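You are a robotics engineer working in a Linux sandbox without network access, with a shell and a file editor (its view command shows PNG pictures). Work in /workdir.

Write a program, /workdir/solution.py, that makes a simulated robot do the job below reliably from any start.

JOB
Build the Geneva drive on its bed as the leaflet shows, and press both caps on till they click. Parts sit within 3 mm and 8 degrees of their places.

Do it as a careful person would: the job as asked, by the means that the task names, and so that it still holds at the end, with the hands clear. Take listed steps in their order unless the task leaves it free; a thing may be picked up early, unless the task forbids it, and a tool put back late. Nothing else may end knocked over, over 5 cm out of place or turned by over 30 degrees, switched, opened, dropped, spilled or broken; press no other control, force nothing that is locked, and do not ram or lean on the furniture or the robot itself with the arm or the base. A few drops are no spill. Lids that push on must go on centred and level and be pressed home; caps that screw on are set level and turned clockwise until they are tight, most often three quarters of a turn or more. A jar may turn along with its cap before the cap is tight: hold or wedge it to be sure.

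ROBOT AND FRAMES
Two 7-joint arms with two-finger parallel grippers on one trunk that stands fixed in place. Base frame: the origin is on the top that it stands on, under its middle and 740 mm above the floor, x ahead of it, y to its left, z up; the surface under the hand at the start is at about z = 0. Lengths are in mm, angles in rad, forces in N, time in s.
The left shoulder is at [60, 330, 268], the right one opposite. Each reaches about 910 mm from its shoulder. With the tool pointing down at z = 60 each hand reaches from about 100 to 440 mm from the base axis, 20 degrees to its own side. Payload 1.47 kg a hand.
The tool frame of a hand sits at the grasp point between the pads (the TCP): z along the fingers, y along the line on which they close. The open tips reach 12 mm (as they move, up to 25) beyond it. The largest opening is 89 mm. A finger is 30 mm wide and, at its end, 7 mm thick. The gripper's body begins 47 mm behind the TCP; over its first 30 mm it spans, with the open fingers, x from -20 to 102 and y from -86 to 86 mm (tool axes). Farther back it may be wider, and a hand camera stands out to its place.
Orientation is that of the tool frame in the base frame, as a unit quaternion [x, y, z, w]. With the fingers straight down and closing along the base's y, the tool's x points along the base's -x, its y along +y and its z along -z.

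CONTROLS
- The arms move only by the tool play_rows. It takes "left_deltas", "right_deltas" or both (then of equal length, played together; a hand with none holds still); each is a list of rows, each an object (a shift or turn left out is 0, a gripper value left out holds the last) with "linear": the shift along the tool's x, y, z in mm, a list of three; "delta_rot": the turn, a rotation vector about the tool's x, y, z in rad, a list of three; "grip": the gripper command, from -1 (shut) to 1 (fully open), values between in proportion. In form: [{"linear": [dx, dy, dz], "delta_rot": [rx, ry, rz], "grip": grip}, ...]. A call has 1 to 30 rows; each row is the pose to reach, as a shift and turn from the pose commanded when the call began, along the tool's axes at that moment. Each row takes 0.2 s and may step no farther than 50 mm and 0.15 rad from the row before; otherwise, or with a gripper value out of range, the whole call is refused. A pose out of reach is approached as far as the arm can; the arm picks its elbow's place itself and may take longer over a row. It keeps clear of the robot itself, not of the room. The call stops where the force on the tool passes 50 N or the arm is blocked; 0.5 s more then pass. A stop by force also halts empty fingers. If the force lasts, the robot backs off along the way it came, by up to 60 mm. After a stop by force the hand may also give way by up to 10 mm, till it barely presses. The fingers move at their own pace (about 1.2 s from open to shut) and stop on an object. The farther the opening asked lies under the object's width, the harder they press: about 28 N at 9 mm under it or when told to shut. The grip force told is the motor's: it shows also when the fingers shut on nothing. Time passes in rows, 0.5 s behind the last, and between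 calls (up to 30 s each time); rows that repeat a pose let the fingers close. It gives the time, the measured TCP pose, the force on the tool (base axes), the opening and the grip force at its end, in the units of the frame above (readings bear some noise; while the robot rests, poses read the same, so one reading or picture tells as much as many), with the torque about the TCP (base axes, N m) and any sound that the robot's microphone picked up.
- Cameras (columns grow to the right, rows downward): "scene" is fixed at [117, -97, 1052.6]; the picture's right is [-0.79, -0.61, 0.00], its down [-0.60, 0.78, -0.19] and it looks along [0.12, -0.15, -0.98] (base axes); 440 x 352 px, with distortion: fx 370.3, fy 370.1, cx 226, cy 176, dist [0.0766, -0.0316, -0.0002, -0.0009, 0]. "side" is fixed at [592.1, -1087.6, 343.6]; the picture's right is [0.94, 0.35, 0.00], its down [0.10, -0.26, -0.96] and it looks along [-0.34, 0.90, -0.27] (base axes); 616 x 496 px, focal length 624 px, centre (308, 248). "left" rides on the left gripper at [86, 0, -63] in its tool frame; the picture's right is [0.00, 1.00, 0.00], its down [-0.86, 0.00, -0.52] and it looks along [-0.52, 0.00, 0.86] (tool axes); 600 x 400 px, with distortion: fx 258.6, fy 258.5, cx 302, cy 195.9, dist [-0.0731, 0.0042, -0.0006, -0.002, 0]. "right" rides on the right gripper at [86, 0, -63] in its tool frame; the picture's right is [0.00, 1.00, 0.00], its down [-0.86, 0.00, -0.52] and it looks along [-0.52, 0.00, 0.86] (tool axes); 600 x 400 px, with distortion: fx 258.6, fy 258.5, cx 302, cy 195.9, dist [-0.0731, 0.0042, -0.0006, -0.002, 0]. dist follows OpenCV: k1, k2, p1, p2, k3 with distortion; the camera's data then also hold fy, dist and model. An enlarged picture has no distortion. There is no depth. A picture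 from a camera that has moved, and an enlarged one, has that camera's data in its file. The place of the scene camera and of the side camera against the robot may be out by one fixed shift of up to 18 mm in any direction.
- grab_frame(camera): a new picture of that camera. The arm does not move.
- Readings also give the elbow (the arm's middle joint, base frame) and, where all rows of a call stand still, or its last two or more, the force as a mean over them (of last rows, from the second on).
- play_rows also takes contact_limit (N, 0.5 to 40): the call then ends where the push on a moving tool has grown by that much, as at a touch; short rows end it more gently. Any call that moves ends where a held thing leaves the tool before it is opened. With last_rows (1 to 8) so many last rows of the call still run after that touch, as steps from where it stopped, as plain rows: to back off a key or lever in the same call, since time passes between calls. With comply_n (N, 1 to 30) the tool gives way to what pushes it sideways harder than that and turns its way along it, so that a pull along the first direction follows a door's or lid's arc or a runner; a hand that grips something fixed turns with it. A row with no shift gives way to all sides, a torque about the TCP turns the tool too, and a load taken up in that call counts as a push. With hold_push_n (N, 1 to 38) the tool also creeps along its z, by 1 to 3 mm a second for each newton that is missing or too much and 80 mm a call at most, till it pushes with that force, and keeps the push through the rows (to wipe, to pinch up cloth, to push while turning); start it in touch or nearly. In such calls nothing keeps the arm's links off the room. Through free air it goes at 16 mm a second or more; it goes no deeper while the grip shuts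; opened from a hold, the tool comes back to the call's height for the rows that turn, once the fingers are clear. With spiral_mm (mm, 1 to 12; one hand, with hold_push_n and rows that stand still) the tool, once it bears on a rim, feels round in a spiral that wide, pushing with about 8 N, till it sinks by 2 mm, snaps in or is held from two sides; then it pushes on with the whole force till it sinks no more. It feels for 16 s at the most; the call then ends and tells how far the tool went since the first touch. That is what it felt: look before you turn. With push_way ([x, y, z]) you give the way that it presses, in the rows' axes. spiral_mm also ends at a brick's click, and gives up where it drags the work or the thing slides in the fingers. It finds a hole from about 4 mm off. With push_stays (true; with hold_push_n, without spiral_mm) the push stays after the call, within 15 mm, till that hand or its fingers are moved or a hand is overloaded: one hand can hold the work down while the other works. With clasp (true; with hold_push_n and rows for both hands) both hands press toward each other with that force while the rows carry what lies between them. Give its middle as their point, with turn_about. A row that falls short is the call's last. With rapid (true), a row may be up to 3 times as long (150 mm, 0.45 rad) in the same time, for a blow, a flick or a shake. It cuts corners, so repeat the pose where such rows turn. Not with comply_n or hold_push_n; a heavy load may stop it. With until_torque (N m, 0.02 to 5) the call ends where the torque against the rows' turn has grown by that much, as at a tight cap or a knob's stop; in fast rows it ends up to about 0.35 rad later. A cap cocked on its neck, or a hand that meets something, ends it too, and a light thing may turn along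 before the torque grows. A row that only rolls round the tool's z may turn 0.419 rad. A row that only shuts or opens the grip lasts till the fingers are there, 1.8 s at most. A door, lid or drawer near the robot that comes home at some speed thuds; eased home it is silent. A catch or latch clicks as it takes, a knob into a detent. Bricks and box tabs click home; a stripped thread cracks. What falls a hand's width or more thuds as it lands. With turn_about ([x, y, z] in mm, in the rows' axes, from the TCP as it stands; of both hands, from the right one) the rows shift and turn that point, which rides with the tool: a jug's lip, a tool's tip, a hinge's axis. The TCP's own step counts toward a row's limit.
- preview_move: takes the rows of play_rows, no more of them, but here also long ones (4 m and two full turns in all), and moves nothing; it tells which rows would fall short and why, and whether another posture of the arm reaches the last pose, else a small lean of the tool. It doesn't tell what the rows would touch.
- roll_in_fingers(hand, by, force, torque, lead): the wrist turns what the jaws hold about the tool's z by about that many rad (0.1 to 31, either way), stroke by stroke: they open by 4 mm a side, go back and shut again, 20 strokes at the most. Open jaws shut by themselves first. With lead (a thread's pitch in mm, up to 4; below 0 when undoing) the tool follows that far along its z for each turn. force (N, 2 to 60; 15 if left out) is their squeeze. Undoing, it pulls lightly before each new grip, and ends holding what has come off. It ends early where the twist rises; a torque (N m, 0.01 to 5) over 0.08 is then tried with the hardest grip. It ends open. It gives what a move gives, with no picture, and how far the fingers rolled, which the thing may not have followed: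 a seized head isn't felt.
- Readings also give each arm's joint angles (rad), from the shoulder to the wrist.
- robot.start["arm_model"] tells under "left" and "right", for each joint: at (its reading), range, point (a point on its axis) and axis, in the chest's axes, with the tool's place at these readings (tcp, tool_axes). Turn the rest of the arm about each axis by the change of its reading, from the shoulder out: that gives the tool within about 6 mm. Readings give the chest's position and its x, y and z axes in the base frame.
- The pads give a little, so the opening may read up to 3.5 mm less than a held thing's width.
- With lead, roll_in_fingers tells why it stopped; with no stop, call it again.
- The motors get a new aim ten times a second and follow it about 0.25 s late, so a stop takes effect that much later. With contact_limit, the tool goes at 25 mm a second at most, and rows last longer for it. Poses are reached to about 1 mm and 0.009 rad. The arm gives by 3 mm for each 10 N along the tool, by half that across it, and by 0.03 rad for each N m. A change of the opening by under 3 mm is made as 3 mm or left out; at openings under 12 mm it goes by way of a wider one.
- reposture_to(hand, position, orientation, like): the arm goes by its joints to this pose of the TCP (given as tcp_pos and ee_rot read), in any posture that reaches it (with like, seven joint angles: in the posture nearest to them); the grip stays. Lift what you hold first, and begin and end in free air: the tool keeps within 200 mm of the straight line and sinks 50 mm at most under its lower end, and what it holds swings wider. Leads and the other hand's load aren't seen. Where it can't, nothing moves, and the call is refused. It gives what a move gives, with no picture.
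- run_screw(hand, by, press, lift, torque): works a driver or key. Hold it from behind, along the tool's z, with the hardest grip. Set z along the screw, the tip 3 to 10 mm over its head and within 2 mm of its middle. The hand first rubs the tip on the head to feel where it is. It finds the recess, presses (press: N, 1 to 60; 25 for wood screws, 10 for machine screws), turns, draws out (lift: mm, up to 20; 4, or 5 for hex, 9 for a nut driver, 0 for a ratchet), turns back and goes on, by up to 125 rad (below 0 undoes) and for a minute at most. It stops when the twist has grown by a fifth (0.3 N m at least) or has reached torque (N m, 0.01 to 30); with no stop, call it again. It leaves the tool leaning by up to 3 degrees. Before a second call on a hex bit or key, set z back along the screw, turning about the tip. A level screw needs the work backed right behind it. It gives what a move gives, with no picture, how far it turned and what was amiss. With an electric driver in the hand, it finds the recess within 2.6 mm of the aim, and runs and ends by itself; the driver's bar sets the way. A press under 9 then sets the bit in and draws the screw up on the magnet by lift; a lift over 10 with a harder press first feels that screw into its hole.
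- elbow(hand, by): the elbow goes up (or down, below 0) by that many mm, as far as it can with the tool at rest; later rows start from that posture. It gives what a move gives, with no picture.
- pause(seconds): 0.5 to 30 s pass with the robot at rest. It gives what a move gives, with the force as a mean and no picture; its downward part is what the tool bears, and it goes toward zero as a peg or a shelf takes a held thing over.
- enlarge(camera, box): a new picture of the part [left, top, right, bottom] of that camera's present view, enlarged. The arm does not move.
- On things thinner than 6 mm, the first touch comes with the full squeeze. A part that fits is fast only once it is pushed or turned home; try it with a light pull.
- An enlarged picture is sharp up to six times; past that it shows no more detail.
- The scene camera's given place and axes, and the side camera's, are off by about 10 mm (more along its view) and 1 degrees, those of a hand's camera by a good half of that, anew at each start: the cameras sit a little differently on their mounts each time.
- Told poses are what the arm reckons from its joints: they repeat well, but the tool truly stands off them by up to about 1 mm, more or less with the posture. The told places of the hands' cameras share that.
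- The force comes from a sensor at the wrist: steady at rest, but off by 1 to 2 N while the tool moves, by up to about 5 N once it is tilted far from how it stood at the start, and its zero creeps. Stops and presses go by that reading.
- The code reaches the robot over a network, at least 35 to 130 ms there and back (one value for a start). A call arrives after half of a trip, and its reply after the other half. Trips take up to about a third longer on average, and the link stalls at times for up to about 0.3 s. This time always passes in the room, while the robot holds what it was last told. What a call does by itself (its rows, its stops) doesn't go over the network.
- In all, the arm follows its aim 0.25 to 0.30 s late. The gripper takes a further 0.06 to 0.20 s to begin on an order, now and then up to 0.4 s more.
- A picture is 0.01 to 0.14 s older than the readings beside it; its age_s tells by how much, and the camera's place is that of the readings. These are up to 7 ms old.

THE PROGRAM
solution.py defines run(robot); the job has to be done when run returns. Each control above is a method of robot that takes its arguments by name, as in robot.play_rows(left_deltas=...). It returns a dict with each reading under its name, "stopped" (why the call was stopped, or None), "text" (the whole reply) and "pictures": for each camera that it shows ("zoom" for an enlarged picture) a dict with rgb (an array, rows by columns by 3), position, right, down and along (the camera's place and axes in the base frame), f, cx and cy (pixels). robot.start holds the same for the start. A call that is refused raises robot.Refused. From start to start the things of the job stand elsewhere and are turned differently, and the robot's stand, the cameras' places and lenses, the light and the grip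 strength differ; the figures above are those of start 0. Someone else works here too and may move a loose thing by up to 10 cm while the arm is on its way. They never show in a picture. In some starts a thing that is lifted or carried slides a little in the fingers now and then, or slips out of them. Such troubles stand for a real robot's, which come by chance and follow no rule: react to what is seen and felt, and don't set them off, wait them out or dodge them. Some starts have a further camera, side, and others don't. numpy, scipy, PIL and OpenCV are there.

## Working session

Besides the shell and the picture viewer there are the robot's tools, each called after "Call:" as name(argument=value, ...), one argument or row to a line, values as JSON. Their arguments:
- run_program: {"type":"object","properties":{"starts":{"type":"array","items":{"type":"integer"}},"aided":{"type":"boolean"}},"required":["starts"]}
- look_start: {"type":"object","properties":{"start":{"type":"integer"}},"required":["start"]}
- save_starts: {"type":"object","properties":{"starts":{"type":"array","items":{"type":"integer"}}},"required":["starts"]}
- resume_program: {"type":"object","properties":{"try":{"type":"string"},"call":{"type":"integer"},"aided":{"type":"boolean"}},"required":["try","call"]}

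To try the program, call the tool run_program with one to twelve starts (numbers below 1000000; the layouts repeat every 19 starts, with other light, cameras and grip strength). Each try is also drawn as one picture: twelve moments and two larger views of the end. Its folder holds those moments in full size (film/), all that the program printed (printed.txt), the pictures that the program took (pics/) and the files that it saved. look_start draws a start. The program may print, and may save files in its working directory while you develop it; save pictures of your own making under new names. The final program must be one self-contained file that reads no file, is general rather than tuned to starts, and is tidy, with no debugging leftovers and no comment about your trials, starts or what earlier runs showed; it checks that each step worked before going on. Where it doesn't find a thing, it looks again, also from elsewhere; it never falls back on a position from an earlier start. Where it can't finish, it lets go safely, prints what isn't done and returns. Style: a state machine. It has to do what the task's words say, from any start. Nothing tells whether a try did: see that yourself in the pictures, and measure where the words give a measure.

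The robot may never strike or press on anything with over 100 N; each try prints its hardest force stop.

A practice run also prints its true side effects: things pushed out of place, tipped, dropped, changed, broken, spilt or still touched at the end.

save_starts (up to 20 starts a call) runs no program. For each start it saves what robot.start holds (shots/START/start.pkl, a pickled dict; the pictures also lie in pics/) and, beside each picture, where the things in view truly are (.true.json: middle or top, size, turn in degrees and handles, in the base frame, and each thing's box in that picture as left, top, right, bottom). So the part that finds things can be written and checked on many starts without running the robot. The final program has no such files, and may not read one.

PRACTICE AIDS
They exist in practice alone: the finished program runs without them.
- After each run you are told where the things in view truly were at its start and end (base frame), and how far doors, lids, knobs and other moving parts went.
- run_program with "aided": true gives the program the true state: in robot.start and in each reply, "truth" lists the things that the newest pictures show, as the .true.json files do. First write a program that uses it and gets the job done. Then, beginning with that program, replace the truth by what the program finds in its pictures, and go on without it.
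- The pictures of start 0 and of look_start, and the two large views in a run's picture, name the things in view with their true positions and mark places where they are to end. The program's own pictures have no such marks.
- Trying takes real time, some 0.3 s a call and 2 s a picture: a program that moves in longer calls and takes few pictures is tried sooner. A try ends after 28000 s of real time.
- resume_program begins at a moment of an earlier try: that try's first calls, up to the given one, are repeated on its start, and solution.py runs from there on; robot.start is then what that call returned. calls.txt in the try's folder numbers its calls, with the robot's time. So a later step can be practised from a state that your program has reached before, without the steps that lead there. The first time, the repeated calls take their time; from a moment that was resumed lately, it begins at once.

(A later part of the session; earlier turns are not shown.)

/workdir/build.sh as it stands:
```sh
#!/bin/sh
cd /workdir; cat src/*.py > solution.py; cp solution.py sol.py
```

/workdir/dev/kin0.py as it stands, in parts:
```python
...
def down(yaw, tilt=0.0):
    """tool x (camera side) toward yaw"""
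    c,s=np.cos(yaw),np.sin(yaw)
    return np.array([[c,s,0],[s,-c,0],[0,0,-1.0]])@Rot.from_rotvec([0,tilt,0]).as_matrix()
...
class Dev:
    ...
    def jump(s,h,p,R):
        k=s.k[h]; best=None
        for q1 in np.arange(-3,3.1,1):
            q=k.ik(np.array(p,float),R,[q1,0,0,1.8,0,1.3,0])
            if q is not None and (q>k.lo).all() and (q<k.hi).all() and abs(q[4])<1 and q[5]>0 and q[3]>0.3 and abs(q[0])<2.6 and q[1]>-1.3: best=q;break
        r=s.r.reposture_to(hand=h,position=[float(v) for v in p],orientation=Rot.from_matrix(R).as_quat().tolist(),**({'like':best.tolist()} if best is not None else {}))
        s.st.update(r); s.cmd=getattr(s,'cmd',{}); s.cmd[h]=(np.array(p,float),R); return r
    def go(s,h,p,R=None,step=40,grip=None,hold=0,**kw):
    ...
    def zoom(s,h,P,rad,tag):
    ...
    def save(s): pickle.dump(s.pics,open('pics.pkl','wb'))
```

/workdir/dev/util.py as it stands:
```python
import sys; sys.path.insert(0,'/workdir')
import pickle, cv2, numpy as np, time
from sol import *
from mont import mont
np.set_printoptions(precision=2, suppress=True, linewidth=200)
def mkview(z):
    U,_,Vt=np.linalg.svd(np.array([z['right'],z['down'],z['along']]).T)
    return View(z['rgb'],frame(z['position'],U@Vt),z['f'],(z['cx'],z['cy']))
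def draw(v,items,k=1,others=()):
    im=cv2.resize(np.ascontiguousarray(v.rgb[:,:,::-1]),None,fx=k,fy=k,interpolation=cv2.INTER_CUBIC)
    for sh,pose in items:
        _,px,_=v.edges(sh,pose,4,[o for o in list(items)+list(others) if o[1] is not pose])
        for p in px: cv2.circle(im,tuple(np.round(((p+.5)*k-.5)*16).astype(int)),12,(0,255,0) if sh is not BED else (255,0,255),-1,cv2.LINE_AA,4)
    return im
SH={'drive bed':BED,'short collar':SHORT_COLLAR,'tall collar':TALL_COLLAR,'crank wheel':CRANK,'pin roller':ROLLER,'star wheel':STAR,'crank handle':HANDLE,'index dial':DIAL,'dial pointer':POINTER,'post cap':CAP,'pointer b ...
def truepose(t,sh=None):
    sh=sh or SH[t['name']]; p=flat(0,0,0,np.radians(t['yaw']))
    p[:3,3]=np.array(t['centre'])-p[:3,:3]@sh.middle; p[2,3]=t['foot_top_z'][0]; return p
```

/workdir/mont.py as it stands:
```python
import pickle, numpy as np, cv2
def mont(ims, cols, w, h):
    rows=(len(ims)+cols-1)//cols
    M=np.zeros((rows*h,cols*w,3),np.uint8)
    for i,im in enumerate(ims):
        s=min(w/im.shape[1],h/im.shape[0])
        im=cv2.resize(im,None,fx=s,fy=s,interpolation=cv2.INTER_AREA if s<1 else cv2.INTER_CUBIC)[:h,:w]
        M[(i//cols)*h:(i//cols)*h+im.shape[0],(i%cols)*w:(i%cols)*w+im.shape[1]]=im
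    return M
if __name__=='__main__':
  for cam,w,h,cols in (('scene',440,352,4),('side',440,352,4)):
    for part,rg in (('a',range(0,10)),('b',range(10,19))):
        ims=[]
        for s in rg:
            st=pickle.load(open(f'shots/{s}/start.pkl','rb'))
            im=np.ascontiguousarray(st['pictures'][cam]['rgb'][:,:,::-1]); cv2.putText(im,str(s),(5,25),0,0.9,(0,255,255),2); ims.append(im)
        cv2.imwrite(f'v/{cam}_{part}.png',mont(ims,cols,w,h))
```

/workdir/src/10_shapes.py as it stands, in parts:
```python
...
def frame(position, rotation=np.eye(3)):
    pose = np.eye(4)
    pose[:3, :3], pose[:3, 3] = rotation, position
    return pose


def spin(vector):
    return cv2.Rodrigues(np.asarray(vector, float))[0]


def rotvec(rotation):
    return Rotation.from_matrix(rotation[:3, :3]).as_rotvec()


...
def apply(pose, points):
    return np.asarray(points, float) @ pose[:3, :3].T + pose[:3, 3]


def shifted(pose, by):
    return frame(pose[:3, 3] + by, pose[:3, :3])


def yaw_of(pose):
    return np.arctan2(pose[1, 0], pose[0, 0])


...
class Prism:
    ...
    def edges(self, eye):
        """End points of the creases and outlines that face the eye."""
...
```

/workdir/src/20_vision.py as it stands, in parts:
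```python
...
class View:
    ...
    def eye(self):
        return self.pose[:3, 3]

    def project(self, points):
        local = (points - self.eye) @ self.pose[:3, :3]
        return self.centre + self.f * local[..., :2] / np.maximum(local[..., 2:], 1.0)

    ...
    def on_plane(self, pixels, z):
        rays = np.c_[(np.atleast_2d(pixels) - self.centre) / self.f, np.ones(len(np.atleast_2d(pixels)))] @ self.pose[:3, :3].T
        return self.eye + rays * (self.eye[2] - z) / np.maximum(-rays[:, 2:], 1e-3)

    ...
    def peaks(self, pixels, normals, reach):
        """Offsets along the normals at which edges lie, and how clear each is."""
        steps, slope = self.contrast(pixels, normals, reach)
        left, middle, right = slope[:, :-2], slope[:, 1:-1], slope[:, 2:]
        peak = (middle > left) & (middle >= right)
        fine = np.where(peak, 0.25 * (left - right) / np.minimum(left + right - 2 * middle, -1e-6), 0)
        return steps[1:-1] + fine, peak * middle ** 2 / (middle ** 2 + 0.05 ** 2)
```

View /workdir/v/z.png

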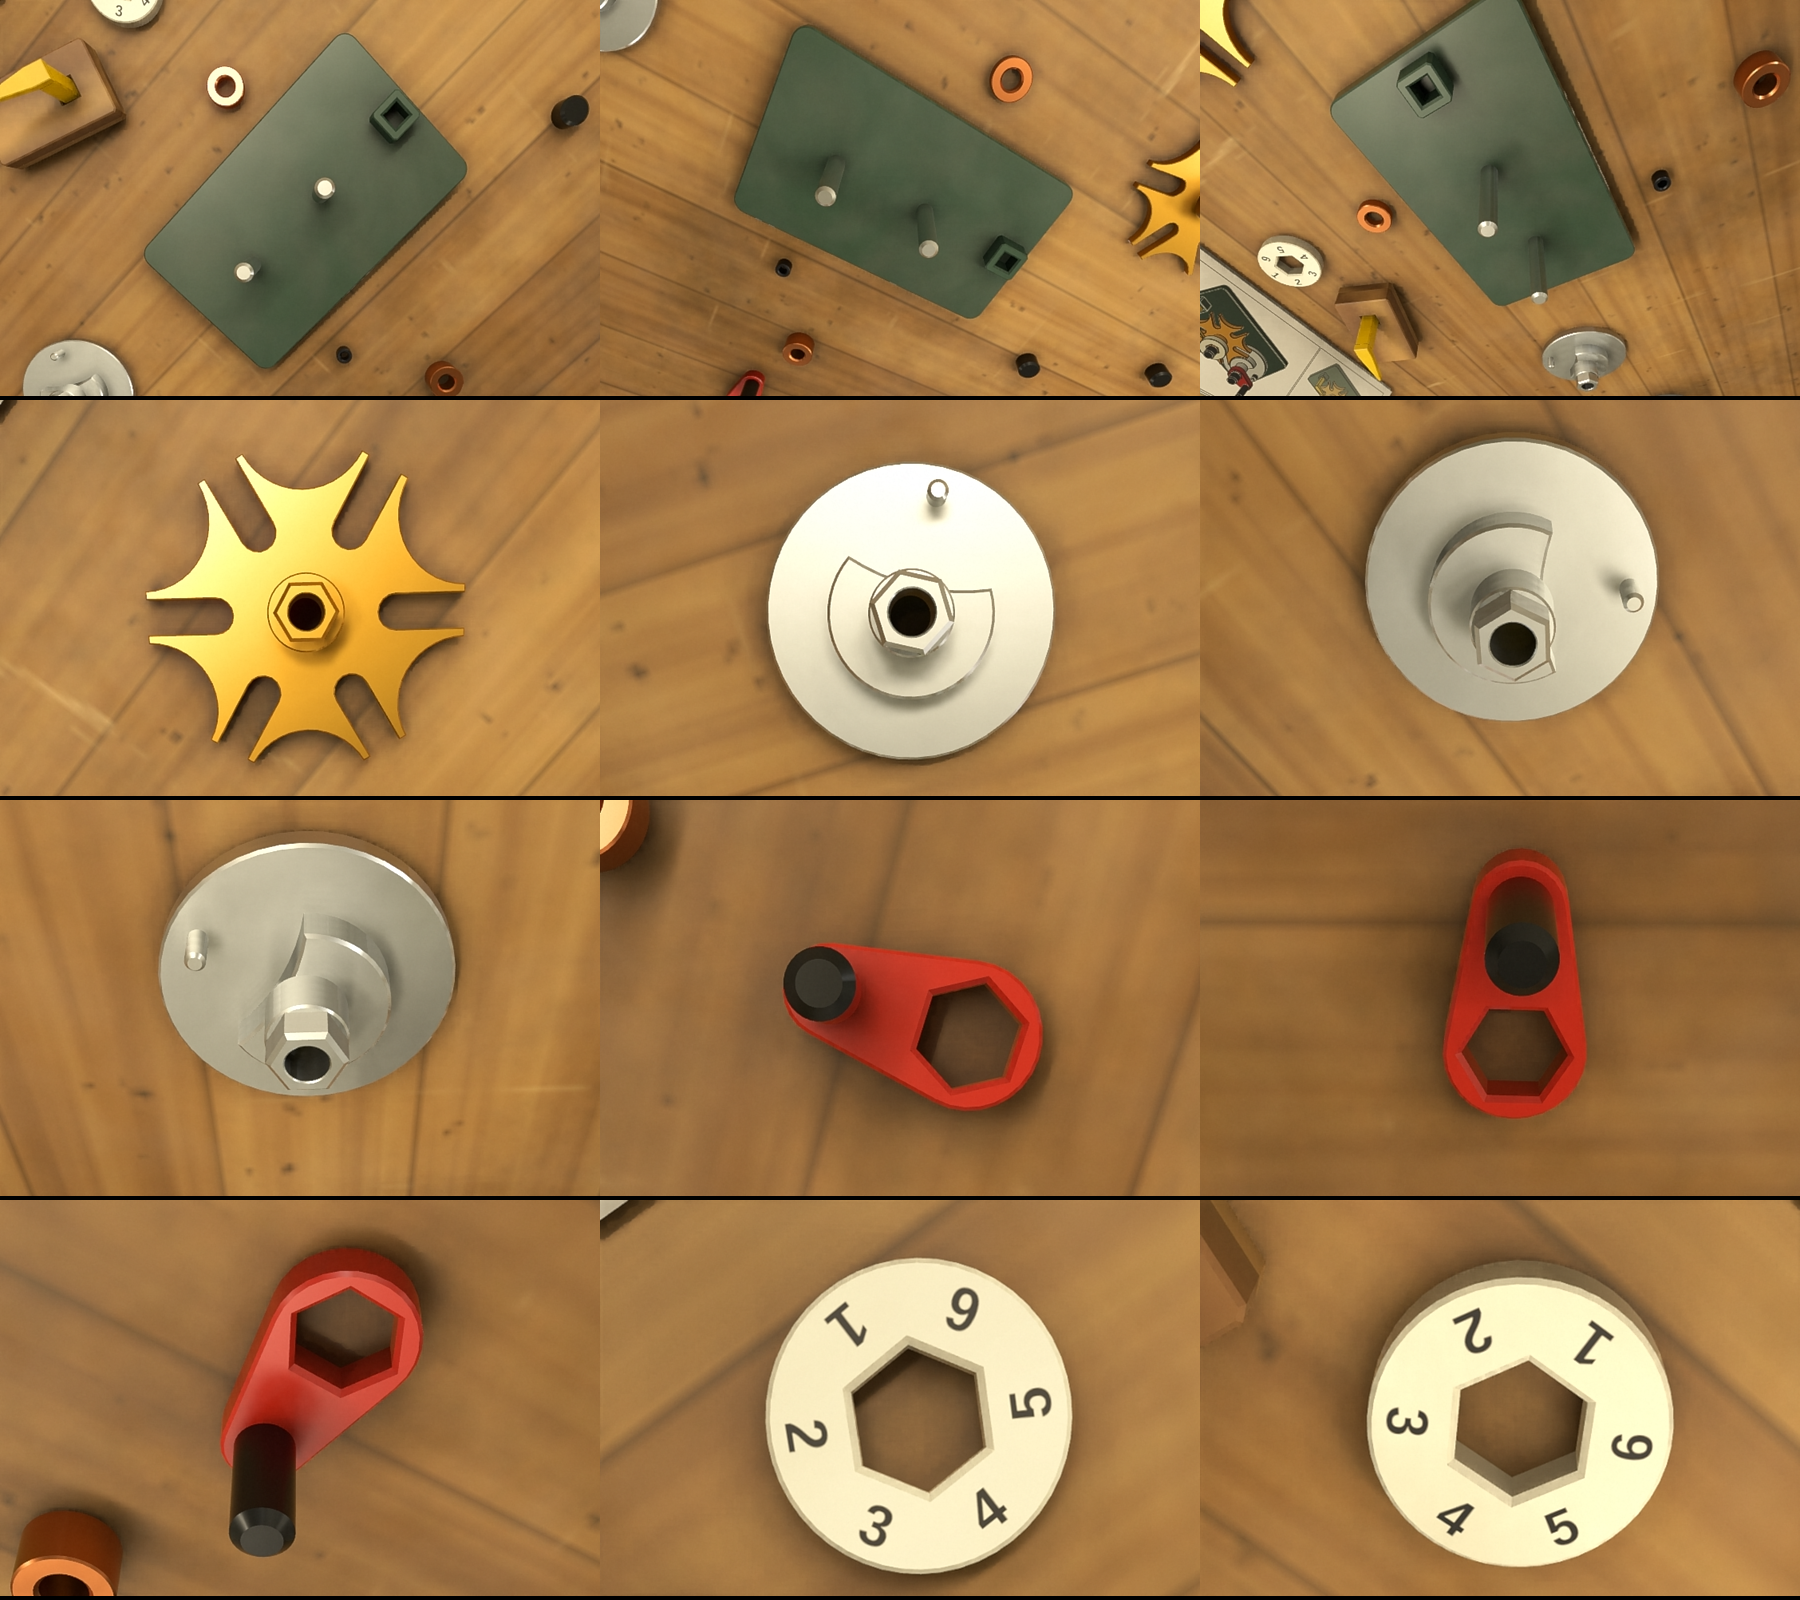

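```bash
cd /workdir; cat > src/22_fit.py <<'E'


def nudged(pose, step, pivot):
    """The pose shifted by step[:3] and turned by step[3:] about the pivot."""
    turn = spin(step[3:])
    return frame(turn @ (pose[:3, 3] - pivot) + pivot + step[:3], turn @ pose[:3, :3])


def pixel_jacobian(view, points, normals, pivot):
    """How far each edge point moves along its normal as its body shifts and turns about the pivot."""
    local = (points - view.eye) @ view.pose[:3, :3]
    push = np.c_[normals, -(normals * local[:, :2]).sum(1) / local[:, 2]] * view.f / local[:, 2:]
    push = push @ view.pose[:3, :3].T
    return np.c_[push, np.cross(points - pivot, push)]


def settle(jacobian, offsets, clarity, stiffness, drift, widths):
    """The step that lays most edge points on edges, found with an ever narrower tolerance."""
    step = np.zeros(jacobian.shape[1])
    for width in widths:
        pull = clarity * np.exp(-0.5 * ((offsets - (jacobian @ step)[:, None]) / width) ** 2)
        total = pull.sum(1) + 1e-9
        weight = total / (total + 0.3) / width ** 2
        step = np.linalg.solve(jacobian.T * weight @ jacobian + stiffness,
                               jacobian.T @ (weight * (pull * offsets).sum(1) / total) - stiffness @ drift)
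    return step


def support(view, shape, pose, others=()):
    """How much more of the shape's edges is backed by the picture than chance gives, and their number."""
    _, pixels, normals = view.edges(shape, pose, 4, others)
    if len(pixels) < 8:
        return 0.0, 0
    offsets, clarity = view.peaks(pixels, normals, 3)
    return float((clarity * (np.abs(offsets) < 1.2)).max(1).mean()), len(pixels)


def refine(views, shape, pose, slack, others=(), reach=6):
    """Fits the pose to the edges in the views; slack is how far each of its six figures may be off."""
    stiffness = np.diag(1 / np.asarray(slack, float) ** 2)
    first = pose
    for widths in (np.geomspace(reach / 2, 1.0, 8), np.geomspace(1.5, 0.7, 6), np.full(4, 0.7)):
        pivot = apply(pose, shape.middle)
        rows = []
        for view in views:
            points, pixels, normals = view.edges(shape, pose, 4, others)
            if len(points):
                rows.append((pixel_jacobian(view, points, normals, pivot), *view.peaks(pixels, normals, reach)))
        if not rows:
            break
        drift = np.r_[pivot - apply(first, shape.middle), rotvec(pose @ inv(first))]
        pose = nudged(pose, settle(*map(np.concatenate, zip(*rows)), stiffness, drift, widths), pivot)
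    return pose


def sweep(view, shape, poses, reach, others=(), size=40):
    """Slides each pose by up to reach mm across the picture; gives (score, pose) of its best place."""
    centre = apply(poses[0], shape.middle)
    scale = view.scale(centre)
    shrink = min(1.0, size / (shape.radius * scale))
    slide = int(reach * scale * shrink) + 1
    half = slide + int(2.2 * shape.radius * scale * shrink) + 2
    origin = view.project(centre) - half / shrink
    tone = cv2.GaussianBlur(view.tone, (0, 0), 0.5 / shrink) if shrink < 0.7 else view.tone
    patch = cv2.warpAffine(tone, np.c_[np.eye(2) * shrink, -origin * shrink], (2 * half + 1,) * 2, borderMode=cv2.BORDER_REPLICATE)
    dx, dy = cv2.Sobel(patch, -1, 1, 0, scale=0.125), cv2.Sobel(patch, -1, 0, 1, scale=0.125)
    xx, xy, yy = (dx * dx).sum(2), (dx * dy).sum(2), (dy * dy).sum(2)
    maps = []
    for angle in np.arange(12) * np.pi / 12:
        c, s = np.cos(angle), np.sin(angle)
        across = c * c * xx + 2 * c * s * xy + s * s * yy
        maps.append(((across / (xx + yy + 1e-9)) ** 4 * across / (across + 0.04 ** 2)).astype(np.float32))
    found = []
    for pose in poses:
        _, pixels, normals = view.edges(shape, pose, 2.5 / shrink, others)
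        cells = np.round((pixels - origin) * shrink).astype(int) - slide
        bins = np.round(np.arctan2(normals[:, 1], normals[:, 0]) / (np.pi / 12)).astype(int) % 12
        inside = ((cells >= 0) & (cells <= 2 * (half - slide))).all(1)
        total = np.zeros((2 * slide + 1,) * 2, np.float32)
        for (u, v), k in zip(cells[inside], bins[inside]):
            total += maps[k][v:v + 2 * slide + 1, u:u + 2 * slide + 1]
        _, best, _, at = cv2.minMaxLoc(total)
        middle = apply(pose, shape.middle)
        moved = view.on_plane(view.project(middle) + (np.array(at) - slide) / shrink, middle[2])[0]
        found.append((best / max(inside.sum(), 20), shifted(pose, moved - middle)))
    return sorted(found, key=lambda item: -item[0])
E
./build.sh
cat > dev/g1.py <<'E'
from util import *
P=pickle.load(open('runs/005_start18/pics.pkl','rb'))
ims=[]
for i in (0,2,3,4,6,7,9,10,12):
    z=P[i]; v=mkview(z); t=[t for t in z['truth'] if t['name']==z['tag']][0]; sh=SH[t['name']]
    t0=time.time(); p=truepose(t)
    r=sweep(v,sh,[nudged(p,[0,0,0,0,0,a],p[:3,3]) for a in np.radians(np.arange(0,360,4))],15); t1=time.time()
    q=refine([v],sh,r[0][1],[10,10,5,.01,.01,.2]); print(t['name'],t['yaw'],round(r[0][0],2),np.degrees(yaw_of(q)).round(1),q[:3,3]-p[:3,3],support(v,sh,q),round(t1-t0,2),round(time.time()-t1,2))
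    ims.append(draw(v,[(sh,q)]))
cv2.imwrite('v/z.png',mont(ims,3,600,400))
E
python3 dev/g1.py
```

```text
drive bed 0.0 0.79 0.0 [ 0.14 -4.28  2.43] (0.7801924347877502, 707) 0.24 0.02
drive bed 0.0 0.73 0.4 [-1.85 -0.63  5.79] (0.6033785939216614, 882) 0.23 0.02
star wheel 100.0 0.81 160.6 [-1.08 -3.56  1.93] (0.7489151954650879, 1520) 0.33 0.03
crank wheel 60.0 0.81 -119.5 [ 2.23 -3.76 -2.76] (0.5513433218002319, 1035) 0.31 0.03
crank wheel 60.0 0.63 -119.4 [-4.04 -1.93  0.95] (0.6052115559577942, 1246) 0.37 0.04
crank handle 88.0 0.36 69.4 [ 2.63 -0.4   0.39] (0.21106477081775665, 666) 0.21 0.02
crank handle 88.0 0.67 -97.4 [ -5.39 -24.1   -1.47] (0.2611145079135895, 836) 0.2 0.02
index dial 94.0 0.93 -146.3 [ 0.36 -3.4  -0.32] (0.7993761301040649, 798) 0.19 0.02
dial pointer -21.0 0.9 -21.5 [ 1.29 -4.33  0.86] (0.810391902923584, 262) 0.14 0.01
```

View /workdir/v/z.png

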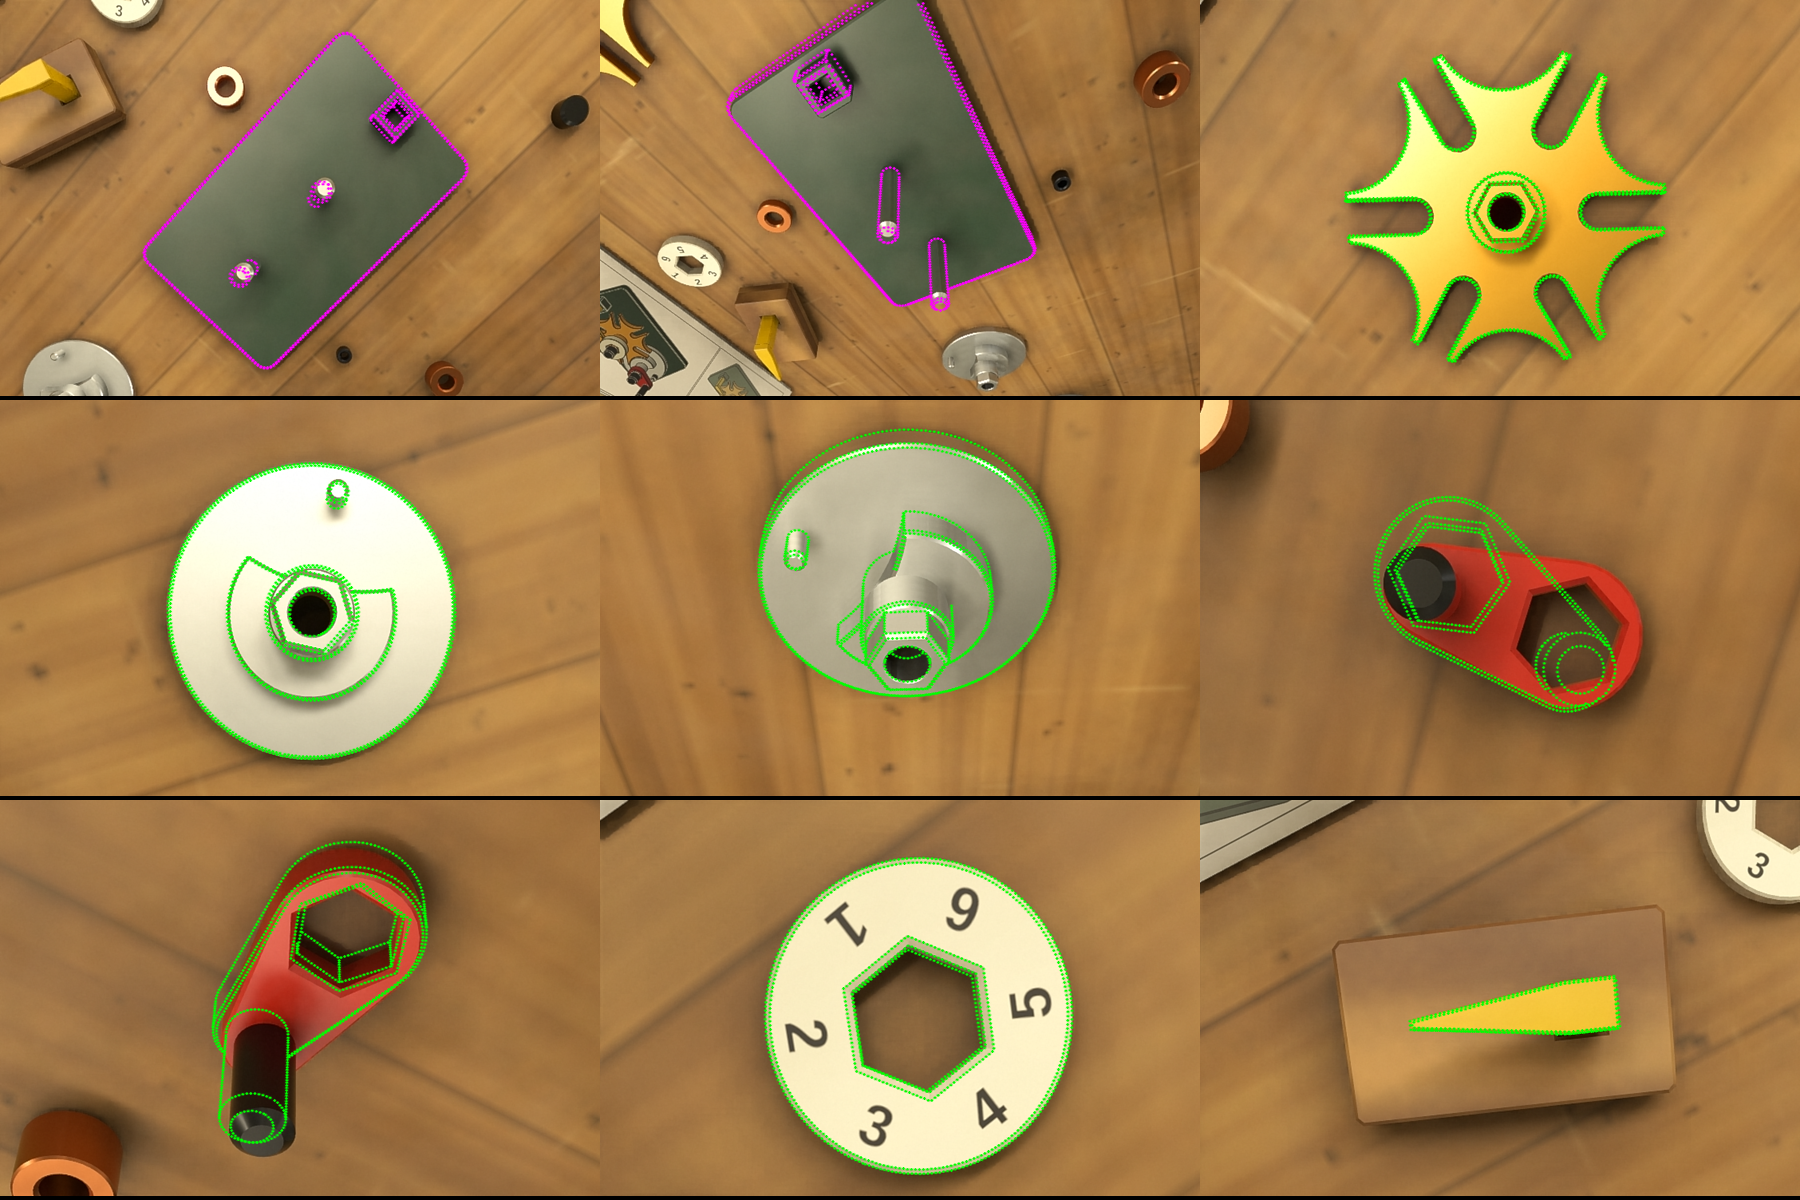

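```bash
cd /workdir; cat dev/kin0.py > solution.py; cat >> solution.py <<'E'
def run(robot):
    D=Dev(robot); T={}
    for t in robot.start['truth']: T[t['name']]=t
    D.go('left',D.pose('left')[0]+[0,0,150]); D.jump('left',[250,520,420],down(np.pi))
    for name,rad in (('star wheel',70),('crank wheel',55),('crank handle',40),('index dial',32),('dial pointer',45),('tall collar',20),('short collar',20),('pin roller',12),('post cap',16)):
        D.zoom('side',T[name]['centre'],rad,name)
    c=np.array(T['drive bed']['centre']); a=np.radians(T['drive bed']['yaw']); ex=np.array([np.cos(a),np.sin(a),0])
    def bed(cam):
        D.zoom(cam,c-[0,0,20],110,'drive bed'); D.zoom(cam,c-56*ex+[0,0,8],42,'drive bed'); D.zoom(cam,c+14*ex+[0,0,8],42,'drive bed'); D.zoom(cam,c+88*ex-[0,0,18],25,'drive bed')
    bed('side')
    az=np.arctan2(c[1]+330,c[0]-60)
    def view(c,yaw,tl,dist):
        R=down(yaw,tl); al=R@Rot.from_rotvec([0,0.25,0]).as_matrix()@[-.517,0,.856]
        p=c-al*dist-R@[86,0,-63]
        D.go('right',np.r_[D.pose('right')[0][:2],260]); D.jump('right',np.r_[p[:2],260],R); r=D.go('right',p,hold=2)
    for yaw,tl in ((az,0.3),(az+1.5,-0.3),(az-1.5,-0.3),(az+2.9,-0.3)):
        view(c,yaw,tl,260); bed('right')
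    for name,rad,dist in (('star wheel',65,200),('crank wheel',50,200),('crank handle',36,200),('dial pointer',40,210),('index dial',30,180)):
        c=np.array(T[name]['centre']); az=np.arctan2(c[1]+330,c[0]-60)
        for yaw,tl in ((az+2.9,-0.4),(az-2.2,-0.1)):
            try:
                view(c,yaw,tl,dist); D.zoom('right',c,rad,name)
                if rad>45: D.zoom('right',c+[0,0,8],22,name)
            except robot.Refused as e: print(name,str(e)[:80])
    D.go('right',np.r_[D.pose('right')[0][:2],260]); P=np.array([380,-540,0.])
    D.jump('right',P+[0,0,200],down(1.2)); D.go('right',P+[0,0,40])
    for o in (89,70,50,40,30,20,10,0):
        D.go('right',P+[0,0,32],grip=o/44.5-1,hold=5)
        r=D.go('right',P+[0,0,5],step=1.0,contact_limit=1.5)
        r=robot.pause(seconds=.5); D.st.update(r); print(o,r['right_opening'],r['right_tcp_pos'],r['right_mean force'])
        D.go('right',P+[0,0,50],hold=1)
        if o in (89,50,20,0): D.zoom('right',P+[0,0,50],65,'fingers'); D.zoom('side',P+[0,0,130],130,'hand')
    for yaw in (1.2+np.pi/2,):
        D.go('right',P+[0,0,50],down(yaw),hold=1); D.zoom('side',P+[0,0,130],130,'hand')
    D.zoom('side',[0,0,200],260,'mast'); D.zoom('side',[200,-400,300],350,'arm')
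    D.save()
E
```

```text
(no output)
```

Call:
run_program(
  starts=[3],
  aided=true,
)

```text
start 3: the program crashed; ended at 25 s after 36 calls; force stops 0; side effects: none; picture: runs/006_start3/film.png
truly, at the start (base frame, mm): drive bed middle [357.0, -209.0, 38.0], turned -45.0 degrees; short collar middle [238.0, 141.0, 4.0], turned 98.0 degrees; tall collar middle [237.0, -307.0, 9.0], turned -94.0 degrees; crank wheel middle [100.0, -154.0, 22.0], turned -145.0 degrees; pin roller middle [92.0, 124.0, 5.0], turned -66.0 degrees; star wheel middle [530.0, -321.0, 17.0], turned -45.0 degrees; crank handle middle [191.0, -234.0, 20.0], turned -23.0 degrees; index dial middle [254.0, -18.0, 5.0], turned -128.0 degrees; dial pointer middle [356.0, -3.0, 33.0], turned -30.0 degrees; post cap middle [411.0, -91.0, 8.0], turned -1.0 degrees; post cap middle [415.0, -537.0, 8.0], turned 176.0 degrees; leaflet middle [584.0, 12.0, 133.0], turned -40.0 degrees; pointer block middle [355.0, -2.0, 11.0], turned -30.0 degrees
truly, at the end (base frame, mm): drive bed middle [357.0, -209.0, 38.0], turned -45.0 degrees; short collar middle [238.0, 141.0, 4.0], turned 98.0 degrees; tall collar middle [237.0, -307.0, 9.0], turned -94.0 degrees; crank wheel middle [100.0, -154.0, 22.0], turned -145.0 degrees; pin roller middle [92.0, 124.0, 5.0], turned -66.0 degrees; star wheel middle [530.0, -321.0, 17.0], turned -45.0 degrees; crank handle middle [191.0, -234.0, 20.0], turned -23.0 degrees; index dial middle [254.0, -18.0, 5.0], turned -128.0 degrees; dial pointer middle [356.0, -3.0, 33.0], turned -30.0 degrees; post cap middle [411.0, -91.0, 8.0], turned -1.0 degrees; post cap middle [415.0, -537.0, 8.0], turned 176.0 degrees; pointer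 block middle [355.0, -2.0, 11.0], turned -30.0 degrees; leaflet middle [584.0, 12.0, 133.0], turned -40.0 degrees
Traceback (most recent call last):
  File "solution.py", line 79, in run
    view(c,yaw,tl,260); bed('right')
                        ~~~^^^^^^^^^
  File "solution.py", line 71, in bed
    D.zoom(cam,c-[0,0,20],110,'drive bed'); D.zoom(cam,c-56*ex+[0,0,8],42,'drive bed'); D.zoom(cam,c+14*ex+[0,0,8],42,'drive bed'); D.zoom(cam,c+88*ex-[0,0,18],25,'drive bed')
                                                                                                                                    ~~~~~~^^^^^^^^^^^^^^^^^^^^^^^^^^^^^^^^^^^^^
  File "solution.py", line 59, in zoom
    r=s.r.enlarge(camera=h,box=[float(u-1.5*w),float(v-w),float(u+1.5*w),float(v+w)])
Refused: -7.263461964238864 is not a number from 0 to 400
```

```bash
cd /workdir; python3 - <<'E'
s=open('dev/kin0.py').read()
old="r=s.r.enlarge(camera=h,box=[float(u-1.5*w),float(v-w),float(u+1.5*w),float(v+w)])"
new="H,W=c['rgb'].shape[:2]; r=s.r.enlarge(camera=h,box=np.clip([u-W/H*w,v-w,u+W/H*w,v+w],[0,0,20,20],[W-20,H-20,W,H]).tolist())"
open('dev/kin0.py','w').write(s.replace(old,new))
s=open('solution.py').read(); open('solution.py','w').write(s.replace(old,new))
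E
```

```text
(no output)
```

Call:
run_program(
  starts=[3],
  aided=true,
)

```text
start 3: the program ran to its end; ended at 154 s after 129 calls; force stops 0; side effects: none; picture: runs/007_start3/film.png
truly, at the start (base frame, mm): drive bed middle [357.0, -209.0, 38.0], turned -45.0 degrees; short collar middle [238.0, 141.0, 4.0], turned 98.0 degrees; tall collar middle [237.0, -307.0, 9.0], turned -94.0 degrees; crank wheel middle [100.0, -154.0, 22.0], turned -145.0 degrees; pin roller middle [92.0, 124.0, 5.0], turned -66.0 degrees; star wheel middle [530.0, -321.0, 17.0], turned -45.0 degrees; crank handle middle [191.0, -234.0, 20.0], turned -23.0 degrees; index dial middle [254.0, -18.0, 5.0], turned -128.0 degrees; dial pointer middle [356.0, -3.0, 33.0], turned -30.0 degrees; post cap middle [411.0, -91.0, 8.0], turned -1.0 degrees; post cap middle [415.0, -537.0, 8.0], turned 176.0 degrees; leaflet middle [584.0, 12.0, 133.0], turned -40.0 degrees; pointer block middle [355.0, -2.0, 11.0], turned -30.0 degrees
truly, at the end (base frame, mm): drive bed middle [357.0, -209.0, 38.0], turned -45.0 degrees; short collar middle [238.0, 141.0, 4.0], turned 98.0 degrees; tall collar middle [237.0, -307.0, 9.0], turned -94.0 degrees; crank wheel middle [100.0, -154.0, 22.0], turned -145.0 degrees; pin roller middle [92.0, 124.0, 5.0], turned -66.0 degrees; star wheel middle [530.0, -321.0, 17.0], turned -45.0 degrees; crank handle middle [191.0, -234.0, 20.0], turned -23.0 degrees; index dial middle [254.0, -18.0, 5.0], turned -128.0 degrees; dial pointer middle [356.0, -3.0, 33.0], turned -30.0 degrees; post cap middle [411.0, -91.0, 8.0], turned -1.0 degrees; post cap middle [417.0, -537.0, 8.0], turned 176.0 degrees
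crank wheel it found no way there; nothing moved
crank handle it found no way there; nothing moved
89 88.8 [379.8, -540.3, 12.2] [0.26, -0.31, -0.1]
70 69.9 [380.4, -540.1, 33.3] [0.3, -0.23, 0.45]
50 50.0 [383.6, -541.0, 36.9] [0.17, -0.3, 1.35]
40 40.0 [383.9, -542.1, 37.6] [-0.5, 0.05, 2.24]
30 30.0 [380.1, -540.2, 25.5] [0.21, -0.21, -0.08]
20 20.0 [379.2, -540.1, 25.6] [0.28, -0.05, 0.03]
10 10.0 [380.2, -539.4, 25.5] [0.33, -0.27, 0.16]
0 0.0 [380.2, -540.1, 24.3] [0.42, -0.27, -0.01]
```

```bash
cd /workdir; python3 -c "
import cv2,pickle
from mont import mont
P=pickle.load(open('runs/007_start3/pics.pkl','rb')); print([(i,p['tag'][:7],p['cam'][0]) for i,p in enumerate(P)])
Q=[p for p in P if p['tag'] in ('fingers','hand','mast','arm')]
cv2.imwrite('v/z.png',mont([p['rgb'][:,:,::-1] for p in [Q[i] for i in (0,4,6,1,5,8,9,10)]],3,560,450))"
```

```text
[(0, 'star wh', 's'), (1, 'crank w', 's'), (2, 'crank h', 's'), (3, 'index d', 's'), (4, 'dial po', 's'), (5, 'tall co', 's'), (6, 'short c', 's'), (7, 'pin rol', 's'), (8, 'post ca', 's'), (9, 'drive b', 's'), (10, 'drive b', 's'), (11, 'drive b', 's'), (12, 'drive b', 's'), (13, 'drive b', 'r'), (14, 'drive b', 'r'), (15, 'drive b', 'r'), (16, 'drive b', 'r'), (17, 'drive b', 'r'), (18, 'drive b', 'r'), (19, 'drive b', 'r'), (20, 'drive b', 'r'), (21, 'drive b', 'r'), (22, 'drive b', 'r'), (23, 'drive b', 'r'), (24, 'drive b', 'r'), (25, 'drive b', 'r'), (26, 'drive b', 'r'), (27, 'drive b', 'r'), (28, 'drive b', 'r'), (29, 'star wh', 'r'), (30, 'star wh', 'r'), (31, 'star wh', 'r'), (32, 'star wh', 'r'), (33, 'crank w', 'r'), (34, 'crank w', 'r'), (35, 'crank h', 'r'), (36, 'dial po', 'r'), (37, 'dial po', 'r'), (38, 'index d', 'r'), (39, 'index d', 'r'), (40, 'fingers', 'r'), (41, 'hand', 's'), (42, 'fingers',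 'r'), (43, 'hand', 's'), (44, 'fingers', 'r'), (45, 'hand', 's'), (46, 'fingers', 'r'), (47, 'hand', 's'), (48, 'hand', 's'), (49, 'mast', 's'), (50, 'arm', 's')]
```

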